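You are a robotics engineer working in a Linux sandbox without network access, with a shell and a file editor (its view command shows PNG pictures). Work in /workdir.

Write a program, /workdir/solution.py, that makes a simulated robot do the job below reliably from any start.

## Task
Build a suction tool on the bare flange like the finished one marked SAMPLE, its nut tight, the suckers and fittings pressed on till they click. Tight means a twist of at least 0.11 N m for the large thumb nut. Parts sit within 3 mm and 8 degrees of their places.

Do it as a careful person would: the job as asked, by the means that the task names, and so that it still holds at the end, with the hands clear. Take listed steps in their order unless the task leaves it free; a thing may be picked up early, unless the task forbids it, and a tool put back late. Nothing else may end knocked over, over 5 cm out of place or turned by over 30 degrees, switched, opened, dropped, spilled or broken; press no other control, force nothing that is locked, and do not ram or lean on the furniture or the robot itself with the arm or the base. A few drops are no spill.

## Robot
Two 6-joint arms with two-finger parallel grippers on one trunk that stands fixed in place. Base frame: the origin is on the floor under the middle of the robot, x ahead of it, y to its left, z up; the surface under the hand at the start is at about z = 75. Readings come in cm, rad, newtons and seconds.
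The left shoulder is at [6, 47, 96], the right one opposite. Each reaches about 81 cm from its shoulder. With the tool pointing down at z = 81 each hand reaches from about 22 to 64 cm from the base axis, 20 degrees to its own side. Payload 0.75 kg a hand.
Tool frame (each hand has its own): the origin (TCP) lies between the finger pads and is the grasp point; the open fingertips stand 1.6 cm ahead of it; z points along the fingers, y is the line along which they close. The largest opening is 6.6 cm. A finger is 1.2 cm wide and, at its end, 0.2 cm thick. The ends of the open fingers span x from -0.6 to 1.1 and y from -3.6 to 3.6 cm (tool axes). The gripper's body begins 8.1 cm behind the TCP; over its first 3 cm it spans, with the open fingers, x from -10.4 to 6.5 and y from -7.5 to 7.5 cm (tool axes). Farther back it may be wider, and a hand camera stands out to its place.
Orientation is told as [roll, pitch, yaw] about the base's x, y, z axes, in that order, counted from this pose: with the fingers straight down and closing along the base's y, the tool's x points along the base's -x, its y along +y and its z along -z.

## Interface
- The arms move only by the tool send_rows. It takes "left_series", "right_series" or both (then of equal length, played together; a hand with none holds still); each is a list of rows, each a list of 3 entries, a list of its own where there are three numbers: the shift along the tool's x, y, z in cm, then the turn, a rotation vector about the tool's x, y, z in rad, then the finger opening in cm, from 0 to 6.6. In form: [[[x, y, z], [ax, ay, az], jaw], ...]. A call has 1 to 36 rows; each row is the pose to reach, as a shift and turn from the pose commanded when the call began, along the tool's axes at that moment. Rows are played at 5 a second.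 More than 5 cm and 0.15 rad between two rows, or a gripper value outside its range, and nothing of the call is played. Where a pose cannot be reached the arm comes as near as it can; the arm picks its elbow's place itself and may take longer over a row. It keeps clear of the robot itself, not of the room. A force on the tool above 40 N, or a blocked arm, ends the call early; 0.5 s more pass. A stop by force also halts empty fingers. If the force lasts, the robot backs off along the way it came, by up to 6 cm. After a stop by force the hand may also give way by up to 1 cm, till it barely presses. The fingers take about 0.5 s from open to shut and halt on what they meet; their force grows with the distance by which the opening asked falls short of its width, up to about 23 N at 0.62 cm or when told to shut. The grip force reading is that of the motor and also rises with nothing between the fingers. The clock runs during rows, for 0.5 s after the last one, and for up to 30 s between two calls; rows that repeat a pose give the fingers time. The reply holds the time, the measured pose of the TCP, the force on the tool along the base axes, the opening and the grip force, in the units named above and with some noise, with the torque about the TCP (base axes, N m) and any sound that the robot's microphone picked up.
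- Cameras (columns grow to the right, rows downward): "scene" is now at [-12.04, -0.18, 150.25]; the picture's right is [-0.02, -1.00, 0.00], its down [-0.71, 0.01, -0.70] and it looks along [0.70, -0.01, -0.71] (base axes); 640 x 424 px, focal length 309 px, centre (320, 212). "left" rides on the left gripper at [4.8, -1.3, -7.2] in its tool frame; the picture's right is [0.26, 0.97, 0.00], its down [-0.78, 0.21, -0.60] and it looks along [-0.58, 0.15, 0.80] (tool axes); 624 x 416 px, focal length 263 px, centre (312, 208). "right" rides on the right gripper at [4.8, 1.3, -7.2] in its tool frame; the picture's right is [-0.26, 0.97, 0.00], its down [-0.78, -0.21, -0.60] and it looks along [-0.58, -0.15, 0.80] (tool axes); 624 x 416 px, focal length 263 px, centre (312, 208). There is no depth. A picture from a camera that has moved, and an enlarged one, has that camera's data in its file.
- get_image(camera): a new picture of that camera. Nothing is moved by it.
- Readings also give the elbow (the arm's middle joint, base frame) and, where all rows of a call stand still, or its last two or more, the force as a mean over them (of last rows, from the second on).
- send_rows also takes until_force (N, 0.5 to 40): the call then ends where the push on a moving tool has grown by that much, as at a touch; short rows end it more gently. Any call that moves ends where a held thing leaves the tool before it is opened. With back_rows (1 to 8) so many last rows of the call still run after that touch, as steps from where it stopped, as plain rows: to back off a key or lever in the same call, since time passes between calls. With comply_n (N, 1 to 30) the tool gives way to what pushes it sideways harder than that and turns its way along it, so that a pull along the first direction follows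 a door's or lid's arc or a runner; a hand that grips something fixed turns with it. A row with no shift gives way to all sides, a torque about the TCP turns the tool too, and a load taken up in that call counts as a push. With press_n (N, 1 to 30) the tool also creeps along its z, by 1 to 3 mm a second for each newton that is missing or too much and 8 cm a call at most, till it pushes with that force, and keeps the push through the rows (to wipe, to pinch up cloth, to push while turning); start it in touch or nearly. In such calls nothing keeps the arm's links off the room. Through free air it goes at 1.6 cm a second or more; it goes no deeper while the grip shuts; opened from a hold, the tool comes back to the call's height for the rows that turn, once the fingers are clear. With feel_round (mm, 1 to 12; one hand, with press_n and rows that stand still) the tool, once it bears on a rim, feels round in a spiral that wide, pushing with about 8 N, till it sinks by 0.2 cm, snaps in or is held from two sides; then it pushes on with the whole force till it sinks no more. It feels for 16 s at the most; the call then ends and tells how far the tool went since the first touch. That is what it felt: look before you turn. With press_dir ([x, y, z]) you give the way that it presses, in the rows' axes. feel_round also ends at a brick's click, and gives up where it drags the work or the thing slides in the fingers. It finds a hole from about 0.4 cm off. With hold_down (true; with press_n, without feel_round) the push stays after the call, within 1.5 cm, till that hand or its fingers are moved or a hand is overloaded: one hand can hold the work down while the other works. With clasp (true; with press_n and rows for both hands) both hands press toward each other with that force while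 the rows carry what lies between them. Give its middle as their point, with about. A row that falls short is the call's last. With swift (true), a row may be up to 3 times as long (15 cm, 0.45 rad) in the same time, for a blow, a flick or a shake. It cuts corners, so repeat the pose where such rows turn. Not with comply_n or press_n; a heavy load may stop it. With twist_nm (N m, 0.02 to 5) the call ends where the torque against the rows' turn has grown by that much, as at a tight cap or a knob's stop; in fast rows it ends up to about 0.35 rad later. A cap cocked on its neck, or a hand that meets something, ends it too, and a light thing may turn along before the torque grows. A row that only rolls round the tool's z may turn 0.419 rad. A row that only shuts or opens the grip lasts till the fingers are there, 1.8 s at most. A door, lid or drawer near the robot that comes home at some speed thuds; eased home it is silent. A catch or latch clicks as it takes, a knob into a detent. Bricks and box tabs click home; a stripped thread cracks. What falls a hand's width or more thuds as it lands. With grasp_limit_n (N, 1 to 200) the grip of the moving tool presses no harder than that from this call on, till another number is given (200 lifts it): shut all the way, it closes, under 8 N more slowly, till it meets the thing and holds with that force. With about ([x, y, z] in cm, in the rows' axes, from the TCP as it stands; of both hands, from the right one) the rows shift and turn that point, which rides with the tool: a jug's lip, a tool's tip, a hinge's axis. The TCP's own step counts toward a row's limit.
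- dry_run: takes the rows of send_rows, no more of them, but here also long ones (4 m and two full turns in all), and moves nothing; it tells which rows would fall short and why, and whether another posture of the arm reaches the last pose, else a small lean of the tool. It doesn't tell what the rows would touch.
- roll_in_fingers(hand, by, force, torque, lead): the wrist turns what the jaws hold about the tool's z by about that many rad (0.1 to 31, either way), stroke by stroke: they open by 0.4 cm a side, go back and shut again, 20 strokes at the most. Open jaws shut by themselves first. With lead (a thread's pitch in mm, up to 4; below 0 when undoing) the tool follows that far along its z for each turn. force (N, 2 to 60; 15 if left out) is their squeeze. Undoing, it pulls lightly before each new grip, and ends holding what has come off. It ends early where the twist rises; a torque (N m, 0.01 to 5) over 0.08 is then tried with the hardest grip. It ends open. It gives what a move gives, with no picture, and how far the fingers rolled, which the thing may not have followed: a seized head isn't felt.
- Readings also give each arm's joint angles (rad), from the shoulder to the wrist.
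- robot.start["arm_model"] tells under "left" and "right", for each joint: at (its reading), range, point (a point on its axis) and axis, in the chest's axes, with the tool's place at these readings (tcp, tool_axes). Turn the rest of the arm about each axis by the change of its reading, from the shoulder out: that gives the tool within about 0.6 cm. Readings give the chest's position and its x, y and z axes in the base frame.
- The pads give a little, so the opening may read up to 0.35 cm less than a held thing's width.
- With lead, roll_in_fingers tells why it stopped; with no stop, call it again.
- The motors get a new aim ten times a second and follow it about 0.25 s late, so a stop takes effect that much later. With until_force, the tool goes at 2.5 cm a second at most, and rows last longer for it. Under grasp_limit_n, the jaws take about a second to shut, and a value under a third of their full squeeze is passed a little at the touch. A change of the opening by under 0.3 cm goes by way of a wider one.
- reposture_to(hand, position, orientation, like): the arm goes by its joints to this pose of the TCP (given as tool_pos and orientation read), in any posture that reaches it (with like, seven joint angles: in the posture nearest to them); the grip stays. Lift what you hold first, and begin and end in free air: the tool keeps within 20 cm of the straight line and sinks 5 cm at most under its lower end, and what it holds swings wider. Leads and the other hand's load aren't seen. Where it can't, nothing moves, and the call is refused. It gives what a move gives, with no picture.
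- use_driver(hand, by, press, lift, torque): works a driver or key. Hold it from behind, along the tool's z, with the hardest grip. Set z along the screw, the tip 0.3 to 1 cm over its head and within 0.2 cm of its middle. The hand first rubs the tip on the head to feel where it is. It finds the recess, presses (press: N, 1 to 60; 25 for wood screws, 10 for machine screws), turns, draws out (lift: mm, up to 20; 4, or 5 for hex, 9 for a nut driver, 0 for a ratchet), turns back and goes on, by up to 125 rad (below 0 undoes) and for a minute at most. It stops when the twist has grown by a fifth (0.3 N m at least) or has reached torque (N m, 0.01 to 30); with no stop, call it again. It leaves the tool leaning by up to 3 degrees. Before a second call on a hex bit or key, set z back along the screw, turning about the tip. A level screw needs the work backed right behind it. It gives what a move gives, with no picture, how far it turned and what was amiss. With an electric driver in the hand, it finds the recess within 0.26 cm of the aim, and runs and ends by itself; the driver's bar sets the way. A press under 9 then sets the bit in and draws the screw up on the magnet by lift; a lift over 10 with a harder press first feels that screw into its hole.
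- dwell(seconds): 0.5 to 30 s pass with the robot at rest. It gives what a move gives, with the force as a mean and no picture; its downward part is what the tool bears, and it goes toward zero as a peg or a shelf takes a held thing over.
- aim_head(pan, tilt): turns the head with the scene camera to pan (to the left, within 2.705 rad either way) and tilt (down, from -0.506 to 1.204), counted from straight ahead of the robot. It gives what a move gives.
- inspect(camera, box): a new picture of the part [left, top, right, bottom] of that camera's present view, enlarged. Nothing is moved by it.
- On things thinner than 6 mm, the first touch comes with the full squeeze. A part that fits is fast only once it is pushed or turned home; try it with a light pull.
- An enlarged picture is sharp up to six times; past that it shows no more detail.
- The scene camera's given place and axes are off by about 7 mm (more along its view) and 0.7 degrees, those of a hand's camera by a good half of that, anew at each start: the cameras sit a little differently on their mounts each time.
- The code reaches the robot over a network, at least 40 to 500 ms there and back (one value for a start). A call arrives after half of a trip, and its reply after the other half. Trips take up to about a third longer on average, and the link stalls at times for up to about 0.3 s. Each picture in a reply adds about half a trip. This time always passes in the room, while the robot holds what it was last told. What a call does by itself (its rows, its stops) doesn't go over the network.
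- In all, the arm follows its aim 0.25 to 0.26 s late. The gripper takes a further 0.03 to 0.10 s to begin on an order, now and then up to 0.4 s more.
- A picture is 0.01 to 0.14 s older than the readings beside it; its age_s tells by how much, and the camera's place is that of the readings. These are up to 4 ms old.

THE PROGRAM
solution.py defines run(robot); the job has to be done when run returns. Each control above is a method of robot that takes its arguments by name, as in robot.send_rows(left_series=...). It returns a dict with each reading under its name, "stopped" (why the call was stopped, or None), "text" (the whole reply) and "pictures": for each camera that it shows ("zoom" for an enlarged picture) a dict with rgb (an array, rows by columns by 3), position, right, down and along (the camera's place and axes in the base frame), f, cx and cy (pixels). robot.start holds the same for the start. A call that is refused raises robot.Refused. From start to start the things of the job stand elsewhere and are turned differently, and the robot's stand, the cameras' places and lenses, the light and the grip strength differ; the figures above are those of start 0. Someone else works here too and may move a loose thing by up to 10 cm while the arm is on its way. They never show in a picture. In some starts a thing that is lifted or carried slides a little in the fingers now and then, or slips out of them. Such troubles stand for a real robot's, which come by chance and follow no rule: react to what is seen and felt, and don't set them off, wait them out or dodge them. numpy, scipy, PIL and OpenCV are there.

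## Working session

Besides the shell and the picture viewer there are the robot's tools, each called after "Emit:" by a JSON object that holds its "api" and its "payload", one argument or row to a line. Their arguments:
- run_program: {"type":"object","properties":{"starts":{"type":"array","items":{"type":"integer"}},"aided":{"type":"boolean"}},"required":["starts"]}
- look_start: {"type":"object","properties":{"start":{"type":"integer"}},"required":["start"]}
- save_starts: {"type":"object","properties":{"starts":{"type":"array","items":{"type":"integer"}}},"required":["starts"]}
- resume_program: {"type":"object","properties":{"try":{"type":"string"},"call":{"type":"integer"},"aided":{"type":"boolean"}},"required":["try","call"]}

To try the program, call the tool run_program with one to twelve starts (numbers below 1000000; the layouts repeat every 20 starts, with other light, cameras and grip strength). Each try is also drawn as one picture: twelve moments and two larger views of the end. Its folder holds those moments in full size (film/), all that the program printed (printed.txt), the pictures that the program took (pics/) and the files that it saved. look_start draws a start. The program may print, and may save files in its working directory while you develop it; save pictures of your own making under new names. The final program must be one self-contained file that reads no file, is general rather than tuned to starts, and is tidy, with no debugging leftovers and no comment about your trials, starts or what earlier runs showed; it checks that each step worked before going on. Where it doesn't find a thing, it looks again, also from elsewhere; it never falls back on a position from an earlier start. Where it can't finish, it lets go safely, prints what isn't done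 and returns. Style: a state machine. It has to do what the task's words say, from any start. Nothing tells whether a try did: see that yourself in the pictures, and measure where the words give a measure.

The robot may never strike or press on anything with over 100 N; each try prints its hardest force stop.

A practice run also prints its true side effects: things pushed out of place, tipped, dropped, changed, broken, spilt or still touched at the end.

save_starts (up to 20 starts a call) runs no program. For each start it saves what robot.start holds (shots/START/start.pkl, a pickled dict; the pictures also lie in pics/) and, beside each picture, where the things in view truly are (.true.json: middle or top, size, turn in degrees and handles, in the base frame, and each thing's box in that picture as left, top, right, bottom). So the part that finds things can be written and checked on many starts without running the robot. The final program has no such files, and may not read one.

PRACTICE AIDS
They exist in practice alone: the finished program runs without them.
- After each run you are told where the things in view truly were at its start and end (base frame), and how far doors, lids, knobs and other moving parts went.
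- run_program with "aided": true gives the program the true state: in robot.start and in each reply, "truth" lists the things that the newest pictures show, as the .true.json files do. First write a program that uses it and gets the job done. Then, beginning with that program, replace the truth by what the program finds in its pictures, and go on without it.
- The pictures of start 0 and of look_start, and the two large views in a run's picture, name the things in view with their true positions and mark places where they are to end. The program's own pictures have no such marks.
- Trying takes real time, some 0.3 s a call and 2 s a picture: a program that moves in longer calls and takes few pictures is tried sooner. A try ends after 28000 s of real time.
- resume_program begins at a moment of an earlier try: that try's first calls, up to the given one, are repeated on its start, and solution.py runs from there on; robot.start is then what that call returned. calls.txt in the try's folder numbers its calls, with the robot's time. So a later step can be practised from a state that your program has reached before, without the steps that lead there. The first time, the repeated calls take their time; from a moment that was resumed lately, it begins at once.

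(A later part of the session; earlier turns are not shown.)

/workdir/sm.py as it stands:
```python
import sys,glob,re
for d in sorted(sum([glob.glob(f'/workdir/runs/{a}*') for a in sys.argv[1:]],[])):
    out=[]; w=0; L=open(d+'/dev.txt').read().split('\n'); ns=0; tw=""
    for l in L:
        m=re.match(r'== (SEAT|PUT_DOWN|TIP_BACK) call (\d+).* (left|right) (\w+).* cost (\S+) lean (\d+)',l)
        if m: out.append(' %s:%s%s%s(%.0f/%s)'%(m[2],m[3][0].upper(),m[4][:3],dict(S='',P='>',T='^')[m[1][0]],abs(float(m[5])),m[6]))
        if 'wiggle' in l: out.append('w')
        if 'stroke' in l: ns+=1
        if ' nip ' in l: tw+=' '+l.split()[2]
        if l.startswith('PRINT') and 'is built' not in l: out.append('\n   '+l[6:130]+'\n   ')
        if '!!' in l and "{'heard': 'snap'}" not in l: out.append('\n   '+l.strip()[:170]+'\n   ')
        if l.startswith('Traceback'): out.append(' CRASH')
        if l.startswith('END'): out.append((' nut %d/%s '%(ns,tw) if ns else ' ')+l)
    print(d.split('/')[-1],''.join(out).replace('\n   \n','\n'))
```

```bash
cd /workdir; python sm.py 020 | sed 's/TRUE //;s/  */ /g;s/examined PLAN/ex/;s/ TOPPLE.*/T/' | cut -c1-260 | tr '\n' '~' | sed 's/~020/\n020/g;s/~/ |/g'
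```

```text
020_start1 44:Rfla>(0/7) 61:Rhos(0/0) 87:Rsil(0/0)w 116:Lred(1/2) 141:Lbla>(0/14) | !! 142 {'stopped': 'stopped in row 7 (left hand): the held thing left the tool; the commanded pose is now the measured one'} | 142 PUT_DOWN: stopped in row 7 (left hand): the held thing left the tool; the commanded pose is now the measured one  | 159 ex [40.25 15.14] t0 [0.71 0.35 0.3 ] bla [39.5, 14.5] z75.0 tilt0 yaw88.0 | 168:Lbla(1/0) 199:Lwhi>(0/7) 216:Lwhi(1/1) 250:Rthu(0/1) 446:Lsuc(0/7)ww 478:Rsuc(0/7)w 505:Rsuc(0/2) 533:Lsuc(0/2) nut 7/ 0.06 0.2 END call 555 t 977.5 real 1349 pics 179 cpu 67 MB 234
020_start10 44:Rwhi>(0/0) 62:Lfla>(0/7) 80:Rhos(1/15) 106:Rsil(1/6) 130:Lred(1/9) 157:Lbla(4/8) 191:Rwhi(1/0) 223:Lthu(0/7) 375:Lsuc(0/15)ww 407:Rsuc(0/6) 437:Lsuc(0/1) 468:Rsuc(0/1) nut 7/ 0.2 END call 488 t 672.8 real 959 pics 167 cpu 58 MB 233
020_start16 45:Lbla>(0/1) 65:Lsuc>(0/7) 83:Lfla>(1/22) 104:Rhos(8/14)w | !! 121 {'heard': 'pop'} | 128 grip higher | 141:Rsil(1/7)w 169:Lred(1/7) 194:Lbla(1/1) 231:Rwhi(2/0)ww 268:Rthu(0/15)ww 454:Rsuc(3/36)w 490:Lsuc(0/7)ww 522:Lsuc(0/1)ww 556:Rsuc(0/2) nut 7/ 0.18 END call 584 t 1005.2 real 1400 pics 176 cpu 60 MB 233
020_start17 45:Lfla>(0/7) 63:Rhos(0/0) 85:Rsil(0/8)w 113:Lred(1/2)w 143:Lbla(4/7)w 182:Rwhi(1/0) 216:Lthu(0/1) 384:Rsuc(0/8) 416:Lsuc(0/2) 445:Rsuc(0/2) 480:Lsuc(0/1) nut 7/ 0.2 END call 499 t 774.4 real 1068 pics 165 cpu 57 MB 233
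020_start7  | 37 PICK: the hose fitting is not where it was seen -0.00/114 -0.00/112 | 51 ex [ 34.4 -25.87] t90 [0.65 0.64 0.64] hos [33.3, -26.3] z74.6 tilt90 yaw-17.0 | 61:Rhos>(0/0) | 72 ex [28.7 -3.25] t90 [0.61 0.6 0.59] hos [27.5, -3.7] z74.7 tilt90 yaw31.0 | 82:Rhos(4/45)wwww 122:Lsil(0/8) 147:Lred(1/2) 176:Lbla(4/0)w 212:Rwhi(11/1) 247:Rthu(0/14) 404:Lsuc(3/14) | 432 grip higher | 442 pull test True | 456:Rsuc(0/16) 489:Lsuc(0/3) 517:Rsuc(0/2) nut 7/ 0.27 END call 534 t 816.5 real 1224 pics 182 cpu 70 MB 236
020_start910000 46:Lwhi>(0/1) 63:Lfla>(0/7) | 71T | 81:Rhos>(8/46) | 101 ex [ 41.94 -27.43] t90 [0.65 0.63 0.63] hos [40.9, -27.6] z74.8 tilt90 yaw78.0 | 110:Rhos(4/45) | 125T | !! 126 {'right hand out of reach, approached as far as the arm can': 'row 10 (row 10: joint 4 at its end (1 is at the shoulder); short by 1.9 cm and 0.14 rad)'} | 127 PLAN: the silencer is not where it was seen 0.00/0 0.00/0 | !! 129 {'right hand out of reach, approached as far as the arm can': "row 5 (row 5: the arm can't take that pose from this posture; short by 1.9 cm and 0.122 rad)"} | !! 138 {'right hand out of reach, approached as far as the arm can': "row 1 (row 1: the arm can't take that pose from this posture; short by 1.4 cm and 0.017 rad)"} | !! 140 {'right hand out of reach, approached as far as the arm can': 'row 4 (row 4: joint 4 at its end (1 is at the shoulder); short by 0.7 cm and 0.105 rad)'} | 141 ex [45.75 -9.04] t0 [0.81 0.35 0.33] sil [45.0, -9.1] z75.0 tilt0 yaw-160.0 | 150:Rsil(0/6) | !! 151 {'right hand out of reach, approached as far as the arm can': 'row 31 (row 31: joint 4 at its end (1 is at the shoulder); short by 0.5 cm and 0.14 rad)'} | !! 154 {'right hand out of reach, approached as far as the arm can': 'row 11 (row 11: joint 4 at its end (1 is at the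 shoulder); short by 0.8 cm and 0.14 rad)'} | www | !! 167 {'right hand out of reach, approached as far as the arm can': 'row 8 (row 8: joint 4 at its end (1 is at the shoulder); short by 0.3 cm and 0.087 rad)'} | !! 172 {'right hand out of reach, approached as far as the arm can': 'row 1 (row 1: joint 4, 6 at its end (1 is at the shoulder); short by 0.1 cm and 0.07 rad)'} | w | !! 178 {'right hand out of reach, approached as far as the arm can': 'row 1 (row 1: joint 4, 6 at its end (1 is at the shoulder); short by 0.1 cm and 0.07 rad)'} | !! 179 {'right hand out of reach, approached as far as the arm can': 'row 1 (row 1: joint 4, 6 at its end (1 is at the shoulder); short by 0.1 cm and 0.07 rad)'} | !! 180 {'right hand out of reach, approached as far as the arm can': 'row 1 (row 1: joint 4, 6 at its end (1 is at the shoulder); short by 0.1 cm and 0.07 rad)'} | !! 184 {'right hand out of reach, approached as far as the arm can': 'row 1 (row 1: joint 4, 6 at its end (1 is at the shoulder); short by 0.1 cm and 0.07 rad)'} | !! 185 {'right hand out of reach, approached as far as the arm can': 'row 1 (row 1: joint 4, 6 at its end (1 is at the shoulder); short by 0.1 cm and 0.07 rad)'} | !! 186 {'right hand out of reach, approached as far as the arm can': 'row 1 (row 1: joint 4, 6 at its end (1 is at the shoulder); short by 0.1 cm and 0.07 rad)'} | !! 190 {'right hand out of reach, approached as far as the arm can': 'row 1 (row 1: joint 4, 6 at its end (1 is at the shoulder); short by 0.1 cm and 0.07 rad)'} | !! 191 {'right hand out of reach, approached as far as the arm can': 'row 1 (row 1: joint 4, 6 at its end (1 is at the shoulder); short by 0.1 cm and 0.07 rad)'} | !! 192 {'right hand out of reach, approached as far as the arm can': 'row 1 (row 1: joint 4, 6 at its end (1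 is at the shoulder); short by 0.2 cm and 0.07 rad)'} | !! 196 {'right hand out of reach, approached as far as the arm can': 'row 1 (row 1: joint 4, 6 at its end (1 is at the shoulder); short by 0.1 cm and 0.07 rad)'} | !! 197 {'right hand out of reach, approached as far as the arm can': 'row 1 (row 1: joint 4, 6 at its end (1 is at the shoulder); short by 0.1 cm and 0.07 rad)'} | !! 198 {'right hand out of reach, approached as far as the arm can': 'row 1 (row 1: joint 4, 6 at its end (1 is at the shoulder); short by 0.1 cm and 0.07 rad)'} | !! 202 {'heard': 'pop'} | !! 203 {'right hand out of reach, approached as far as the arm can': 'row 9 (row 9: joint 4 at its end (1 is at the shoulder); short by 0.8 cm and 0.14 rad)'} | 204 PICK: the red collar is not where it was seen 0.00/0 0.00/0 | !! 206 {'right hand out of reach, approached as far as the arm can': 'row 9 (row 9: joint 4 at its end (1 is at the shoulder); short by 0.9 cm and 0.052 rad)'} | !! 215 {'right hand out of reach, approached as far as the arm can': 'row 20 (row 20: joint 4 at its end (1 is at the shoulder); short by 0.2 cm and 0.087 rad)'} | !! 217 {'right hand out of reach, approached as far as the arm can': 'row 11 (row 11: joint 4 at its end (1 is at the shoulder); short by 0.4 cm and 0.087 rad)'} | 218 ex [43.48 -4.85] t0 [0.42 0.13 0.13] red [42.7, -5.0] z75.0 tilt0 yaw96.0 | !! 219 {'right hand out of reach, approached as far as the arm can': 'row 9 (row 9: joint 4 at its end (1 is at the shoulder); short by 0.6 cm and 0.14 rad)'} | !! 221 {'right hand out of reach, approached as far as the arm can': 'row 4 (row 4: joint 4 at its end (1 is at the shoulder); short by 0.4 cm and 0.087 rad)'} | !! 223 {'right hand out of reach, approached as far as the arm can': 'row 4 (row 4: joint 4 at its end (1 is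 at the shoulder); short by 0.8 cm and 0.122 rad)'} | !! 224 {'right hand out of reach, approached as far as the arm can': 'row 4 (row 4: joint 4, 6 at its end (1 is at the shoulder); short by 0.3 cm and 0.052 rad)'} | !! 226 {'right hand out of reach, approached as far as the arm can': 'row 1 (row 1: joint 4, 6 at its end (1 is at the shoulder); short by 0.2 cm and 0.07 rad)'} | !! 227 {'right hand out of reach, approached as far as the arm can': 'row 1 (row 1: joint 4, 6 at its end (1 is at the shoulder); short by 0.3 cm and 0.07 rad)'} | 228 PICK: the fingers have missed the red collar  | !! 232 {'right hand out of reach, approached as far as the arm can': 'row 11 (row 11: joint 4 at its end (1 is at the shoulder); short by 3.0 cm and 0.07 rad)'} | !! 241 {'right hand out of reach, approached as far as the arm can': 'row 22 (row 22: joint 4 at its end (1 is at the shoulder); short by 0.3 cm and 0.087 rad)'} | !! 243 {'right hand out of reach, approached as far as the arm can': 'row 11 (row 11: joint 4 at its end (1 is at the shoulder); short by 0.5 cm and 0.14 rad)'} | 244 ex [42.03 -3.32] t0 [0.81 0.28 0.26] red [41.2, -3.4] z75.0 tilt0 yaw117.0 | 255:Rred(1/9) | !! 256 {'right hand out of reach, approached as far as the arm can': 'row 27 (row 27: joint 4 at its end (1 is at the shoulder); short by 0.4 cm and 0.14 rad)'} | !! 259 {'right hand out of reach, approached as far as the arm can': 'row 8 (row 8: joint 4 at its end (1 is at the shoulder); short by 0.3 cm and 0.14 rad)'} | wwww | !! 292 {'right hand out of reach, approached as far as the arm can': 'row 27 (row 27: joint 4 at its end (1 is at the shoulder); short by 0.2 cm and 0.14 rad)'} | !! 294 {'right hand out of reach, approached as far as the arm can': 'row 14 (row 14: joint 4 at its end (1 is at the shoulder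); short by 0.4 cm and 0.14 rad)'} | !! 296 {'right hand out of reach, approached as far as the arm can': 'row 10 (row 10: joint 4 at its end (1 is at the shoulder); short by 1.0 cm and 0.052 rad)'} | !! 305 {'right hand out of reach, approached as far as the arm can': 'row 6 (row 6: joint 4 at its end (1 is at the shoulder); short by 0.9 cm and 0.052 rad)'} | !! 317 {'right hand out of reach, approached as far as the arm can': 'row 6 (row 6: joint 4 at its end (1 is at the shoulder); short by 2.5 cm and 0.052 rad)'} | !! 321 {'right hand out of reach, approached as far as the arm can': 'row 7 (row 7: joint 4 at its end (1 is at the shoulder); short by 0.3 cm and 0.087 rad)'} | 322 SEARCH: the red collar is nowhere to be seen  | !! 324 {'right hand out of reach, approached as far as the arm can': 'row 6 (row 6: joint 4 at its end (1 is at the shoulder); short by 2.9 cm and 0.14 rad)'} | !! 333 {'right hand out of reach, approached as far as the arm can': 'row 4 (row 4: joint 4 at its end (1 is at the shoulder); short by 1.1 cm and 0.07 rad)'} | !! 345 {'right hand out of reach, approached as far as the arm can': 'row 5 (row 5: joint 4 at its end (1 is at the shoulder); short by 1.8 cm and 0.052 rad)'} | !! 349 {'right hand out of reach, approached as far as the arm can': 'row 7 (row 7: joint 4 at its end (1 is at the shoulder); short by 0.2 cm and 0.087 rad)'} | 350 SEARCH: the red collar is nowhere to be seen  | !! 352 {'right hand out of reach, approached as far as the arm can': 'row 6 (row 6: joint 4 at its end (1 is at the shoulder); short by 2.9 cm and 0.14 rad)'} | !! 361 {'right hand out of reach, approached as far as the arm can': 'row 5 (row 5: joint 4 at its end (1 is at the shoulder); short by 2.4 cm and 0.122 rad)'} | !! 373 {'right hand out of reach, approached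 as far as the arm can': 'row 5 (row 5: joint 4 at its end (1 is at the shoulder); short by 1.8 cm and 0.052 rad)'} | !! 377 {'right hand out of reach, approached as far as the arm can': 'row 7 (row 7: joint 4 at its end (1 is at the shoulder); short by 0.2 cm and 0.087 rad)'} | 378 SEARCH: the red collar is nowhere to be seen  | !! 380 {'right hand out of reach, approached as far as the arm can': 'row 6 (row 6: joint 4 at its end (1 is at the shoulder); short by 0.9 cm and 0.052 rad)'} | !! 389 {'right hand out of reach, approached as far as the arm can': 'row 4 (row 4: joint 4 at its end (1 is at the shoulder); short by 1.0 cm and 0.052 rad)'} | !! 401 {'right hand out of reach, approached as far as the arm can': 'row 5 (row 5: joint 4 at its end (1 is at the shoulder); short by 0.9 cm and 0.052 rad)'} | !! 405 {'right hand out of reach, approached as far as the arm can': 'row 7 (row 7: joint 4 at its end (1 is at the shoulder); short by 0.3 cm and 0.087 rad)'} | 406 SEARCH: the red collar is nowhere to be seen  | !! 408 {'right hand out of reach, approached as far as the arm can': 'row 6 (row 6: joint 4 at its end (1 is at the shoulder); short by 0.9 cm and 0.052 rad)'} | !! 417 {'right hand out of reach, approached as far as the arm can': 'row 4 (row 4: joint 4 at its end (1 is at the shoulder); short by 1.0 cm and 0.07 rad)'} | !! 429 {'right hand out of reach, approached as far as the arm can': 'row 5 (row 5: joint 4 at its end (1 is at the shoulder); short by 1.0 cm and 0.052 rad)'} | !! 433 {'right hand out of reach, approached as far as the arm can': 'row 8 (row 8: joint 4 at its end (1 is at the shoulder); short by 0.4 cm and 0.14 rad)'} | 434 SEARCH: the red collar is nowhere to be seen  | !! 436 {'right hand out of reach, approached as far as the arm can': 'row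 6 (row 6: joint 4 at its end (1 is at the shoulder); short by 0.9 cm and 0.07 rad)'} | !! 445 {'right hand out of reach, approached as far as the arm can': 'row 5 (row 5: joint 4 at its end (1 is at the shoulder); short by 1.2 cm and 0.07 rad)'} | !! 457 {'right hand out of reach, approached as far as the arm can': 'row 5 (row 5: joint 4 at its end (1 is at the shoulder); short by 1.7 cm and 0.052 rad)'} | !! 461 {'right hand out of reach, approached as far as the arm can': 'row 7 (row 7: joint 4 at its end (1 is at the shoulder); short by 0.2 cm and 0.087 rad)'} | 462 SEARCH: the red collar is nowhere to be seen  | !! 463 {'right hand out of reach, approached as far as the arm can': 'row 6 (row 6: joint 4 at its end (1 is at the shoulder); short by 0.9 cm and 0.052 rad)'} | !! 464 {'right hand out of reach, approached as far as the arm can': 'row 5 (row 5: joint 4 at its end (1 is at the shoulder); short by 2.3 cm and 0.105 rad)'} | !! 465 {'right hand out of reach, approached as far as the arm can': 'row 4 (row 4: joint 4 at its end (1 is at the shoulder); short by 2.3 cm and 0.105 rad)'} | 465 Not done: red collar on the post, black cross arm on the post, white cross arm on the post, thumb nut on the stud, first | END call 465 t 714.3 real 885 pics 213 cpu 88 MB 236
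020_start910003 45:Lthu>(0/7) 63:Rfla>(0/7) | 71T | 80:Rhos>(4/45) | 100 ex [ 28.53 -13.49] t0 [0.79 0.55 0.48] whi [29.6, -13.6] z75.0 tilt0 yaw3.0 | 104 ex [ 34.52 -18.14] t90 [0.67 0.66 0.66] hos [35.6, -18.3] z74.6 tilt90 yaw68.0 | 113:Rhos(4/45)www | !! 140 {'heard': 'pop'} | 141T | 150:Rsil>(3/45) | 170 ex [ 28.52 -13.46] t0 [0.79 0.53 0.42] whi [29.6, -13.6] z75.0 tilt0 yaw3.0 | 174 ex [ 39.62 -34.41] t90 [0.58 0.57 0.57] sil [40.5, -34.5] z74.7 tilt95 yaw177.0 | 183:Rsil(5/45) | !! 184 {'right hand out of reach, approached as far as the arm can': 'row 15 (row 15: joint 4 at its end (1 is at the shoulder); short by 1.7 cm and 0.105 rad)'} | 186 SEAT: the flange is not where it was seen 0.00/0 0.00/0 | 196:Rsil(5/45)wwww | !! 228 {'right hand out of reach, approached as far as the arm can': 'row 2 (row 2: joint 4 at its end (1 is at the shoulder); short by 0.7 cm and 0.052 rad)'} | !! 231 {'right hand out of reach, approached as far as the arm can': 'row 1 (row 1: joint 4 at its end (1 is at the shoulder); short by 0.5 cm and 0.052 rad)'} | 235:Rred(1/2) | !! 236 {'right hand out of reach, approached as far as the arm can': 'row 8 (row 8: joint 4 at its end (1 is at the shoulder); short by 2.3 cm and 0.105 rad)'} | !! 255 {'right hand out of reach, approached as far as the arm can': 'row 18 (row 18: joint 4 at its end (1 is at the shoulder); short by 1.1 cm and 0.052 rad)'} | 265:Lbla(1/1)w | !! 298 {'right hand out of reach, approached as far as the arm can': 'row 3 (row 3: joint 4 at its end (1 is at the shoulder); short by 0.6 cm and 0.052 rad)'} | 305:Rwhi(11/2) | !! 330 {'right hand out of reach, approached as far as the arm can': 'row 13 (row 13: joint 4 at its end (1 is at the shoulder); short by 3.0 cm and 0.052 rad)'} | 339:Lthu(0/6)w | !! 360 {'right hand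 out of reach, approached as far as the arm can': 'row 9 (row 9: joint 4 at its end (1 is at the shoulder); short by 1.9 cm and 0.052 rad)'} | 492:Lsuc(0/3)ww | 512 MUTED | 526 grip higher | 536 pull test True | 548:Lsuc(0/6) 581:Lsuc(0/2) | 601T | 613:Rsuc>(6/29) | !! 622 {'right hand out of reach, approached as far as the arm can': 'row 13 (row 13: joint 4 at its end (1 is at the shoulder); short by 1.2 cm and 0.07 rad)'} | 636 ex [ 33.88 -32.29] t74 [0.88 0.87 0.86] suc [34.8, -32.3] z74.1 tilt75 yaw79.0 | !! 637 {'right hand out of reach, approached as far as the arm can': 'row 3 (row 3: joint 4 at its end (1 is at the shoulder); short by 1.6 cm and 0.105 rad)'} | !! 639 {'right hand out of reach, approached as far as the arm can': 'row 2 (row 2: joint 4 at its end (1 is at the shoulder); short by 1.3 cm and 0.087 rad)'} | !! 641 {'right hand out of reach, approached as far as the arm can': 'row 2 (row 2: joint 4 at its end (1 is at the shoulder); short by 0.7 cm and 0.052 rad)'} | !! 642 {'right hand out of reach, approached as far as the arm can': 'row 3 (row 3: joint 4 at its end (1 is at the shoulder); short by 0.4 cm and 0.052 rad)'} | 644 PICK: the fingers have missed the sucker  | !! 661 {'right hand out of reach, approached as far as the arm can': 'row 1 (row 1: joint 4 at its end (1 is at the shoulder); short by 0.1 cm and 0.087 rad)'} | 662 ex [ 34. -32.27] t74 [0.86 0.85 0.84] suc [34.9, -32.3] z74.1 tilt75 yaw79.0 | !! 663 {'right hand out of reach, approached as far as the arm can': 'row 3 (row 3: joint 4 at its end (1 is at the shoulder); short by 0.7 cm and 0.07 rad)'} | !! 665 {'right hand out of reach, approached as far as the arm can': 'row 1 (row 1: joint 4 at its end (1 is at the shoulder); short by 1.0 cm and 0.07 rad)'} | !! 667 {'right hand out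 of reach, approached as far as the arm can': 'row 2 (row 2: joint 4 at its end (1 is at the shoulder); short by 0.7 cm and 0.052 rad)'} | !! 668 {'right hand out of reach, approached as far as the arm can': 'row 3 (row 3: joint 4 at its end (1 is at the shoulder); short by 0.4 cm and 0.052 rad)'} | 670 PICK: the fingers have missed the sucker  | !! 671 {'stopped': 'stopped in row 1 (right hand): the held thing left the tool; the commanded pose is now the measured one'} | 671 RECOVER: stopped in row 1 (right hand): the held thing left the tool; the commanded pose is now the measured one  | !! 672 {'stopped': 'stopped in row 1 (right hand): the held thing left the tool; the commanded pose is now the measured one'} | 672 RECOVER: stopped in row 1 (right hand): the held thing left the tool; the commanded pose is now the measured one  | !! 676 {'right hand out of reach, approached as far as the arm can': 'row 11 (row 11: joint 4 at its end (1 is at the shoulder); short by 1.0 cm and 0.052 rad)'} | 690 ex [ 34.14 -32.15] t74 [0.85 0.84 0.84] suc [35.1, -32.2] z74.1 tilt75 yaw78.0 | !! 691 {'right hand out of reach, approached as far as the arm can': 'row 3 (row 3: joint 4 at its end (1 is at the shoulder); short by 1.5 cm and 0.087 rad)'} | !! 693 {'right hand out of reach, approached as far as the arm can': 'row 2 (row 2: joint 4 at its end (1 is at the shoulder); short by 1.3 cm and 0.087 rad)'} | !! 695 {'right hand out of reach, approached as far as the arm can': 'row 2 (row 2: joint 4 at its end (1 is at the shoulder); short by 0.7 cm and 0.052 rad)'} | !! 696 {'right hand out of reach, approached as far as the arm can': 'row 3 (row 3: joint 4 at its end (1 is at the shoulder); short by 0.4 cm and 0.052 rad)'} | 698 PICK: the fingers have missed the sucker  | !! 714 {'right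 hand out of reach, approached as far as the arm can': 'row 35 (row 35: joint 4 at its end (1 is at the shoulder); short by 0.1 cm and 0.087 rad)'} | 715 ex [ 34.17 -32.15] t74 [0.85 0.85 0.84] suc [35.1, -32.2] z74.1 tilt75 yaw78.0 | !! 716 {'right hand out of reach, approached as far as the arm can': 'row 4 (row 4: joint 4 at its end (1 is at the shoulder); short by 0.8 cm and 0.14 rad)'} | !! 718 {'right hand out of reach, approached as far as the arm can': 'row 1 (row 1: joint 4 at its end (1 is at the shoulder); short by 0.9 cm and 0.087 rad)'} | !! 720 {'right hand out of reach, approached as far as the arm can': 'row 2 (row 2: joint 4 at its end (1 is at the shoulder); short by 0.7 cm and 0.07 rad)'} | !! 721 {'right hand out of reach, approached as far as the arm can': 'row 3 (row 3: joint 4 at its end (1 is at the shoulder); short by 0.3 cm and 0.052 rad)'} | !! 723 {'stopped': 'stopped in row 6 (right hand): the held thing left the tool; the commanded pose is now the measured one'} | 723 PICK: stopped in row 6 (right hand): the held thing left the tool; the commanded pose is now the measured one  | !! 727 {'right hand out of reach, approached as far as the arm can': 'row 11 (row 11: joint 4 at its end (1 is at the shoulder); short by 2.0 cm and 0.052 rad)'} | 741 ex [ 34.23 -32.14] t74 [0.85 0.84 0.84] suc [35.1, -32.2] z74.1 tilt75 yaw79.0 | !! 742 {'right hand out of reach, approached as far as the arm can': 'row 3 (row 3: joint 4 at its end (1 is at the shoulder); short by 1.5 cm and 0.087 rad)'} | !! 744 {'right hand out of reach, approached as far as the arm can': 'row 2 (row 2: joint 4 at its end (1 is at the shoulder); short by 1.3 cm and 0.087 rad)'} | !! 746 {'right hand out of reach, approached as far as the arm can': 'row 2 (row 2: joint 4 at its end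 (1 is at the shoulder); short by 0.7 cm and 0.052 rad)'} | !! 747 {'right hand out of reach, approached as far as the arm can': 'row 3 (row 3: joint 4 at its end (1 is at the shoulder); short by 0.4 cm and 0.052 rad)'} | 750 PICK: the fingers have missed the sucker  | !! 754 {'right hand out of reach, approached as far as the arm can': 'row 11 (row 11: joint 4 at its end (1 is at the shoulder); short by 1.0 cm and 0.052 rad)'} | 768 ex [ 34.26 -32.16] t74 [0.84 0.83 0.82] suc [35.2, -32.2] z74.1 tilt75 yaw78.0 | !! 769 {'right hand out of reach, approached as far as the arm can': 'row 3 (row 3: joint 4 at its end (1 is at the shoulder); short by 1.5 cm and 0.105 rad)'} | !! 771 {'right hand out of reach, approached as far as the arm can': 'row 2 (row 2: joint 4 at its end (1 is at the shoulder); short by 1.3 cm and 0.087 rad)'} | !! 773 {'right hand out of reach, approached as far as the arm can': 'row 2 (row 2: joint 4 at its end (1 is at the shoulder); short by 0.7 cm and 0.052 rad)'} | !! 774 {'right hand out of reach, approached as far as the arm can': 'row 3 (row 3: joint 4 at its end (1 is at the shoulder); short by 0.3 cm and 0.052 rad)'} | !! 776 {'stopped': 'stopped in row 6 (right hand): the held thing left the tool; the commanded pose is now the measured one'} | 776 PICK: stopped in row 6 (right hand): the held thing left the tool; the commanded pose is now the measured one  | !! 780 {'right hand out of reach, approached as far as the arm can': 'row 11 (row 11: joint 4 at its end (1 is at the shoulder); short by 1.0 cm and 0.052 rad)'} | 788 Not done: second sucker on the black arm  | nut 7/ 0.25 END call 788 t 1465.1 real 1928 pics 288 cpu 134 MB 251
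< truncated 3276 characters >as far as the arm can': 'row 5 (row 5: joint 4 at its end (1 is at the shoulder); short by 0.9 cm and 0.052 rad)'} | !! 808 {'left hand out of reach, approached as far as the arm can': 'row 3 (row 3: joint 4 at its end (1 is at the shoulder); short by 0.6 cm and 0.07 rad)'} | !! 812 {'left hand out of reach, approached as far as the arm can': 'row 23 (row 23: joint 4 at its end (1 is at the shoulder); short by 0.6 cm and 0.087 rad)'} | 820 SEARCH: the sucker is nowhere to be seen  | !! 822 {'left hand out of reach, approached as far as the arm can': 'row 7 (row 7: joint 4 at its end (1 is at the shoulder); short by 0.5 cm and 0.07 rad)'} | !! 832 {'left hand out of reach, approached as far as the arm can': 'row 6 (row 6: joint 4 at its end (1 is at the shoulder); short by 1.0 cm and 0.052 rad)'} | !! 834 {'left hand out of reach, approached as far as the arm can': 'row 5 (row 5: joint 4 at its end (1 is at the shoulder); short by 1.0 cm and 0.052 rad)'} | !! 836 {'left hand out of reach, approached as far as the arm can': 'row 3 (row 3: joint 4 at its end (1 is at the shoulder); short by 0.6 cm and 0.07 rad)'} | !! 840 {'left hand out of reach, approached as far as the arm can': 'row 23 (row 23: joint 4 at its end (1 is at the shoulder); short by 1.1 cm and 0.14 rad)'} | 848 SEARCH: the sucker is nowhere to be seen  | !! 850 {'left hand out of reach, approached as far as the arm can': 'row 7 (row 7: joint 4 at its end (1 is at the shoulder); short by 0.6 cm and 0.087 rad)'} | !! 860 {'left hand out of reach, approached as far as the arm can': 'row 6 (row 6: joint 4 at its end (1 is at the shoulder); short by 1.0 cm and 0.052 rad)'} | !! 862 {'left hand out of reach, approached as far as the arm can': 'row 5 (row 5: joint 4 at its end (1 is at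 the shoulder); short by 1.0 cm and 0.052 rad)'} | !! 864 {'left hand out of reach, approached as far as the arm can': 'row 3 (row 3: joint 4 at its end (1 is at the shoulder); short by 0.7 cm and 0.07 rad)'} | !! 868 {'left hand out of reach, approached as far as the arm can': 'row 23 (row 23: joint 4 at its end (1 is at the shoulder); short by 0.5 cm and 0.087 rad)'} | 876 SEARCH: the sucker is nowhere to be seen  | !! 878 {'left hand out of reach, approached as far as the arm can': 'row 7 (row 7: joint 4 at its end (1 is at the shoulder); short by 0.5 cm and 0.07 rad)'} | !! 888 {'left hand out of reach, approached as far as the arm can': 'row 6 (row 6: joint 4 at its end (1 is at the shoulder); short by 1.9 cm and 0.07 rad)'} | !! 890 {'left hand out of reach, approached as far as the arm can': 'row 5 (row 5: joint 4 at its end (1 is at the shoulder); short by 1.0 cm and 0.052 rad)'} | !! 892 {'left hand out of reach, approached as far as the arm can': 'row 3 (row 3: joint 4 at its end (1 is at the shoulder); short by 0.6 cm and 0.07 rad)'} | !! 896 {'left hand out of reach, approached as far as the arm can': 'row 23 (row 23: joint 4 at its end (1 is at the shoulder); short by 1.1 cm and 0.14 rad)'} | 904 SEARCH: the sucker is nowhere to be seen  | !! 906 {'left hand out of reach, approached as far as the arm can': 'row 7 (row 7: joint 4 at its end (1 is at the shoulder); short by 0.6 cm and 0.087 rad)'} | !! 916 {'left hand out of reach, approached as far as the arm can': 'row 6 (row 6: joint 4 at its end (1 is at the shoulder); short by 1.0 cm and 0.052 rad)'} | !! 918 {'left hand out of reach, approached as far as the arm can': 'row 5 (row 5: joint 4 at its end (1 is at the shoulder); short by 1.0 cm and 0.052 rad)'} | !! 920 {'left hand out of reach, approached as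 far as the arm can': 'row 3 (row 3: joint 4 at its end (1 is at the shoulder); short by 0.7 cm and 0.07 rad)'} | !! 924 {'left hand out of reach, approached as far as the arm can': 'row 23 (row 23: joint 4 at its end (1 is at the shoulder); short by 1.1 cm and 0.14 rad)'} | 932 SEARCH: the sucker is nowhere to be seen  | !! 934 {'left hand out of reach, approached as far as the arm can': 'row 7 (row 7: joint 4 at its end (1 is at the shoulder); short by 0.6 cm and 0.087 rad)'} | !! 944 {'left hand out of reach, approached as far as the arm can': 'row 6 (row 6: joint 4 at its end (1 is at the shoulder); short by 1.0 cm and 0.052 rad)'} | !! 946 {'left hand out of reach, approached as far as the arm can': 'row 5 (row 5: joint 4 at its end (1 is at the shoulder); short by 1.0 cm and 0.052 rad)'} | !! 948 {'left hand out of reach, approached as far as the arm can': 'row 3 (row 3: joint 4 at its end (1 is at the shoulder); short by 0.6 cm and 0.07 rad)'} | !! 952 {'left hand out of reach, approached as far as the arm can': 'row 23 (row 23: joint 4 at its end (1 is at the shoulder); short by 1.1 cm and 0.14 rad)'} | 960 SEARCH: the sucker is nowhere to be seen  | !! 962 {'left hand out of reach, approached as far as the arm can': 'row 7 (row 7: joint 4 at its end (1 is at the shoulder); short by 0.6 cm and 0.087 rad)'} | 971 Not done: first sucker on the white arm  | nut 7/ 0.26 END call 971 t 1671.2 real 2191 pics 373 cpu 175 MB 242
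020_start910018 44:Rred>(0/1) 61:Rfla>(0/6) | 69T | 80:Rhos>(4/46) | 100 ex [ 33.16 -20.02] t90 [0.65 0.64 0.64] hos [31.1, -20.6] z74.8 tilt90 yaw-123.0 | 109:Rhos(4/46)w | 142 pull test True | 145T | 154:Rsil>(14/46) | !! 157 {'right hand out of reach, approached as far as the arm can': "row 7 (row 7: the arm would meet the robot's body; short by 0.9 cm and 0.0 rad)"} | !! 158 {'right hand out of reach, approached as far as the arm can': "row 2 (row 2: the arm would meet the robot's body; short by 0.6 cm and 0.017 rad)"} | 158 PLAN: something lies under the silencer  | 168:Rsil>(9/43) 186:Rsil(1/2) | 197 MUTED | !! 209 {'heard': 'pop'} | 209 grip higher | 213T | 222:Rred>(7/47) | 242 examined SURVEY [ 42.93 -16.8 ] t90 [0.05 0.04 0.03] red [37.8, -10.6] z75.0 tilt90 yaw89.0 | 255 ex [39.72 -9.98] t90 [0.82 0.82 0.81] red [37.8, -10.6] z75.0 tilt90 yaw89.0 | 264:Rred>(0/0) | 275 ex [41.01 -9.77] t90 [0.77 0.77 0.76] red [39.1, -10.4] z74.8 tilt90 yaw31.0 | 285:Rred(4/46) 312:Lbla(1/2) 349:Rwhi(4/1)w | 379T | 389:Rthu>(3/44) | 409 ex [ 50.79 -10.43] t90 [0.68 0.66 0.66] thu [48.9, -11.2] z75.0 tilt90 yaw12.0 | 419:Rthu(4/45)w 582:Rsuc(0/7)w 609:Rsuc(0/1) | 629T | 640:Rsuc>(8/35) | 660 ex [49.38 6.83] t74 [0.77 0.76 0.76] suc [47.6, 6.1] z74.1 tilt75 yaw141.0 | 670:Rsuc(2/38)w | 697 ex [49.54 12.6 ] t0 [0.83 0.25 0.25] suc [47.8, 11.9] z75.0 tilt0 yaw-71.0 | 707:Lsuc(0/2)w nut 7/ 0.2 END call 731 t 1204.2 real 1569 pics 266 cpu 111 MB 247
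020_start910019 45:Rsuc>(0/1) 63:Lfla>(0/0) | 71T | 81:Rhos>(4/45) | 101 ex [37.88 -7.26] t90 [0.67 0.66 0.65] hos [36.4, -6.7] z74.6 tilt90 yaw-146.0 | 110:Rhos(4/45) | 125T | 135 PLAN: the fingers have missed the silencer  | 151 ex [24.42 12.66] t90 [0.54 0.52 0.52] sil [23.0, 13.1] z74.8 tilt95 yaw26.0 | 160:Lsil>(1/19) | 171 ex [43.48 6.58] t90 [0.57 0.56 0.52] sil [42.1, 7.0] z74.7 tilt95 yaw172.0 | 181:Lsil(3/41)w | 197 MUTED | 227 pull test True | 230T | 240:Lred>(3/45) | 260 ex [35.39 11.49] t90 [0.82 0.82 0.81] red [34.0, 12.0] z74.4 tilt90 yaw-84.0 | 269:Lred(4/45)w 298:Lbla(1/1) 336:Rwhi(1/0) 368:Rthu(0/1)w 520:Lsuc(0/1)w | 541T | 550:Lsuc>(1/27) | 570 ex [43.96 20.51] t74 [0.9 0.89 0.89] suc [42.5, 21.1] z74.1 tilt75 yaw17.0 | 579:Lsuc(2/39)w | 594 MUTED | 612 pull test True | 619 ex [34.02 22.67] t0 [0.9 0.25 0.23] suc [32.6, 23.1] z75.0 tilt0 yaw-94.0 | 628:Lsuc(0/1) | 649 examined SURVEY [ 36.02 -19.72] t0 [0.03 0.03 0.02] suc [34.8, -28.4] z75.0 tilt0 yaw38.0 | 667:Rsuc(0/1)w nut 7/ 0.25 END call 691 t 1038.3 real 1514 pics 258 cpu 109 MB 239 |
```

```bash
cd /workdir && ls && wc src/*.py && cat build.sh && cat dev.py && cat sm.py
```

```text
__pycache__
build.sh
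core.py
core_v1.py
dbg.py
dev.py
dev.txt
ed.py
exp1.py
exp2.py
exp3.py
lay.py
lg.sh
lib0.py
m1.py
m2.py
m3.py
m4.py
m5.py
m6.py
mont.py
off.py
pic.py
pics
rec.py
resume.py
runs
scen.py
sheet.py
shots
sm.py
solution.py
src
src_v1
src_v2
start0
t1.py
t10.py
t11.py
t12.py
t13.py
t14.py
t15.py
t16.py
t17.py
t18.py
t19.py
t2.py
t20.py
t21.py
t22.py
t23.py
t3.py
t4.py
t5.py
t6.py
t7.py
t8.py
t9.py
tab.py
tags.py
tr.py
v
vis0.py
  136   459  3644 src/a_geometry.py
  320  1802 14245 src/b_shapes.py
  196  1165  9915 src/c_vision.py
  181  1172 10311 src/d_survey.py
  315  1812 15931 src/e_hand.py
  211  1345 11355 src/f_planning.py
  592  2819 27908 src/g_job.py
 1951 10574 93309 total
#!/bin/bash
cd /workdir; cat src/*.py > core.py
"""dev harness: logging, checkpoints and resume around core.py"""
import sys,os,time,pickle,traceback,io,json,builtins,shutil
import numpy as np,cv2
cv2.setNumThreads(1)
import core
from core import *
from rec import Rec
import rec
np.set_printoptions(precision=2,suppress=True,linewidth=200)
LOG=open('dev.txt','w'); N=[0]; LAST={}; TRUTH=[]; T0=time.time(); PICS=[0]
MUTE=[0]; RNG=np.random.default_rng()
def log(*a): print(*[round(float(x),2) if isinstance(x,(float,np.floating)) else x for x in a],file=LOG,flush=True)
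NAMES={'flange':'flange','hose fitting':'hose','silencer':'silencer','red collar':'collar','black cross arm':'black cross','white cross arm':'white cross','thumb nut':'nut','sucker':'sucker'}
def tr(name,near=None):
    ts=[t for t in TRUTH if NAMES[name] in t['name']]
    if not ts: return ''
    t=min(ts,key=lambda t:0 if near is None else norm(np.array(t['centre'])-near))
    return 'TRUE %s %s z%.1f tilt%s yaw%s'%(name[:3],t['centre'][:2],t['foot_top_z'][0],t['tilt'],t['yaw'])
class R(Rec):
    def __getattr__(s,name):
        g=Rec.__getattr__(s,name)
        def f(**kw):
            N[0]+=1
            if time.time()-T0>5000: raise RuntimeError('dev time limit')
            r=g(**kw)
            if 'clock' in r: LAST.update(r)
            if 'snap' in str(r.get('heard')) and RNG.random()<MUTE[0]: r=dict(r,heard=None); log('PRINT',N[0],'MUTED')
            if r.get('truth'): TRUTH[:]=r['truth']
            if r.get('pictures'): PICS[0]+=1
            x={k:v for k,v in r.items() if not k.startswith(('left_','right_','chest','head','text','truth','pictures','clock','taken','stops so','stopped in')) and 'allow a turn' not in k and v}
            if x and name=='send_rows': log('      !!',N[0],str(x)[:300])
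            return r
        return f
SHARED={f'{n}':v for n,v in vars(core).items() if isinstance(v,Kind)}
SHARED.update({f'step{i}':s for i,s in enumerate(STEPS)}); SHARED.update({n+'shape':v.shape for n,v in list(SHARED.items()) if isinstance(v,Kind)})
class P(pickle.Pickler):
    def persistent_id(s,o):
        if isinstance(o,Rec): return 'robot'
        if isinstance(o,Relief): return ('relief',cv2.imencode('.png',np.uint8(o.layers[...,0].clip(0)*5))[1].tobytes())
        if isinstance(o,(Kind,Step,Shape)): return next((n for n,v in SHARED.items() if v is o),None)
def load_job(path,robot=None):
    class U(pickle.Unpickler):
        def persistent_load(s,i):
            if i=='robot': return robot
            if i[0]=='relief': return Relief(heights=np.float32(cv2.imdecode(np.frombuffer(i[1],np.uint8),0))/5)
            return SHARED[i]
    return U(open(path,'rb')).load()
def hook(cls,name,before=None,after=None):
    if not hasattr(cls,name): return
    f=getattr(cls,name)
    def g(*a,**k):
        if before: before(*a,**k)
        r=f(*a,**k)
        if after: after(r,*a,**k)
        return r
    setattr(cls,name,g)
SH=[]
def shares():
    s=' '.join('%.2f/%d'%x for x in SH[-4:]); SH.clear(); return s
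hook(core,'fit',after=lambda r,*a,**k:SH.append((r.share,r.seen)))
def enter_state(name):
    def f(j):
        os.makedirs('ck',exist_ok=True); P(open(f'ck/{N[0]}_{name}.pkl','wb')).dump(j)
        t=j.transfer; x=''
        if name in('pick','seat','put_down','tip_back'):
            tool=(t.start if name=='pick' else t.end)@t.grasp
            x='%s %s cost %.1f lean %.0f head %.0f %s -> %s %s'%(t.hand.side,t.thing.kind.name,t.cost,np.degrees(np.arccos(-tool[2,2].clip(-1,1))),np.degrees(wrap(bearing(-tool[:3,0])-t.hand.toward(tool[:3,3]))),t.start[:3,3],t.end[:3,3],t.step.name if t.step else '')
        if name!='plan': log('==',name.upper(),'call',N[0],'t',LAST.get('clock'),'real',int(time.time()-T0),x)
    return f
for s in State:
    if s is not State.END: hook(Job,s.name.lower(),before=enter_state(s.name.lower()))
def deg(f): return np.degrees(np.r_[f[:2,2],bearing(f[:3,0])])
hook(Bench,'take_stock',after=lambda r,b,s:(SH.clear(),log('  stock',b.sample is not None,[(t.kind.name[:5],t.position[:2].round(1).tolist())+((int(np.degrees(tilt(t.frame))),) if tilt(t.frame)>.1 else ()) for t in [b.flange]+b.loose if t])))
hook(core,'calibrate_joints',after=lambda r,*a:log('  cal',shares(),np.degrees(r[0]),r[2][:2,3]))
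hook(Hand,'shift_origin',before=lambda h,by:log('  origin',by,tr('flange')))
for cls in (Job,getattr(core,'Worker',None)):
  if cls is None or (cls is Job and hasattr(core,'Worker')): continue
  hook(cls,'sight',after=lambda r,j,t,s,*a,**k:log('  sight',N[0],t.kind.name[:6],shares(),t.position,deg(t.frame),tr(t.kind.name,t.position)) if not j.holding else None)
  def held(r,j):
    g=inv(j.transfer.grasp); k=j.transfer.thing.kind
    j._h='held %s %s %s w%.2f'%(shares(),apply(g,k.grip*UP),np.degrees(g[:2,2]).round(1),j.hand.opening)
  hook(cls,'sight_held',after=held)
  def err(j):
    d=inv(j.transfer.end)@j.held_frame
    return d[:3,3],deg(d).round(1)
  hook(cls,'sight_seat',after=lambda r,j,*a,**k:log("  seat",N[0],j._h,'| fl',shares(),'err',*err(j),'Fz',j.hand.push,tr(j.transfer.thing.kind.name,j.held_frame[:3,3]),tr('flange')))
  hook(cls,'release',before=lambda j:log('  release',N[0],*err(j),'Fz',j.hand.push))
  hook(cls,'nut_height',after=lambda r,j,*a:log('  nut',N[0],shares(),r,tr('thumb nut'),tr('flange')))
  hook(cls,'find_on_flange',after=lambda r,j,s,*a:log('  onflange',s.kind.name,shares(),(inv(j.bench.flange.frame@s.seat)@r.frame)[:3,3],deg(inv(j.bench.flange.frame@s.seat)@r.frame)))
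hook(Job,'holds_fast',after=lambda r,j:log('PRINT',N[0],'pull test',r))
hook(Job,'grip_higher',after=lambda r,j:log('PRINT',N[0],'grip higher'))
hook(Job,'pick',after=lambda r,j:log('  ',j._h,'Fz',j.hand.push))
hook(Hand,'wiggle',before=lambda h,p,g,r,t:log('    wiggle',N[0],r,p-g,'Fz',h.push))
hook(Hand,"line_up",after=lambda r,h,p,g,*a:log('    lined',N[0],apply(h.frame@inv(g),p)-p))
TW=[]
hook(Hand,'roll_to',after=lambda r,h,by:TW.append('%.1f:%.2f'%(h.rolled,h.twist)) if h.jaw==0 else None)
hook(Hand,'mean_twist',after=lambda r,h:TW.append('[%.2f]'%r))
hook(Job,'nip_nut',after=lambda r,j,*a:(log('    nip',N[0],r,'Fz',j.hand.push,'w',j.hand.opening,*TW),TW.clear()))
hook(Job,'run_nut_down',after=lambda r,j,*a:(log('    stroke',N[0],r,'Fz',j.hand.push,'w',j.hand.opening,*TW),TW.clear()))
hook(Job,'examine',after=lambda r,j:log('PRINT',N[0],'examined',r.name,j.transfer.thing.middle[:2],'t%.0f'%np.degrees(tilt(j.transfer.thing.frame)),np.sort(np.array(SH)[-len(SH)//2*2:,0].reshape(-1,2).mean(1))[::-1][:3] if len(SH)%2==0 else '',SH.clear() or tr(j.transfer.thing.kind.name,j.transfer.thing.middle)))
def pr(*a): log('PRINT',N[0],*a,shares())
core.PATIENCE=80
core.print=pr
def run(robot):
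    shutil.copy('/workdir/core.py','core_used.txt')
    now=robot.start; robot=R(robot)
    try:
        if now.get('clock',1)>0:
            import resume
            return resume.go(robot,now)
        n=int(os.getcwd().split('start')[-1])
        if n>=910000:
            import scen; MUTE[0]=.3; scen.topple(robot,n)
        elif n>=900000:
            import scen; scen.go(robot,n)
        else: core.run(robot)
    except Exception:
        log(traceback.format_exc()); print('CRASH',traceback.format_exc()[-300:])
    log('END call',N[0],'t',LAST.get('clock'),'real',int(time.time()-T0),'pics',PICS[0],'cpu',int(time.process_time()),'MB',__import__('resource').getrusage(0).ru_maxrss//1000)
def resumed(robot,now,folder,ck):
    robot.start=rec.load('/workdir/runs/'+folder)[0][2]; N[0]=int(ck.split('_')[0])
    return load_job(f'/workdir/runs/{folder}/ck/{ck}.pkl',robot)
import sys,glob,re
for d in sorted(sum([glob.glob(f'/workdir/runs/{a}*') for a in sys.argv[1:]],[])):
    out=[]; w=0; L=open(d+'/dev.txt').read().split('\n'); ns=0; tw=""
    for l in L:
        m=re.match(r'== (SEAT|PUT_DOWN|TIP_BACK) call (\d+).* (left|right) (\w+).* cost (\S+) lean (\d+)',l)
        if m: out.append(' %s:%s%s%s(%.0f/%s)'%(m[2],m[3][0].upper(),m[4][:3],dict(S='',P='>',T='^')[m[1][0]],abs(float(m[5])),m[6]))
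        if 'wiggle' in l: out.append('w')
        if 'stroke' in l: ns+=1
        if ' nip ' in l: tw+=' '+l.split()[2]
        if l.startswith('PRINT') and 'is built' not in l: out.append('\n   '+l[6:130]+'\n   ')
        if '!!' in l and "{'heard': 'snap'}" not in l: out.append('\n   '+l.strip()[:170]+'\n   ')
        if l.startswith('Traceback'): out.append(' CRASH')
        if l.startswith('END'): out.append((' nut %d/%s '%(ns,tw) if ns else ' ')+l)
    print(d.split('/')[-1],''.join(out).replace('\n   \n','\n'))
```

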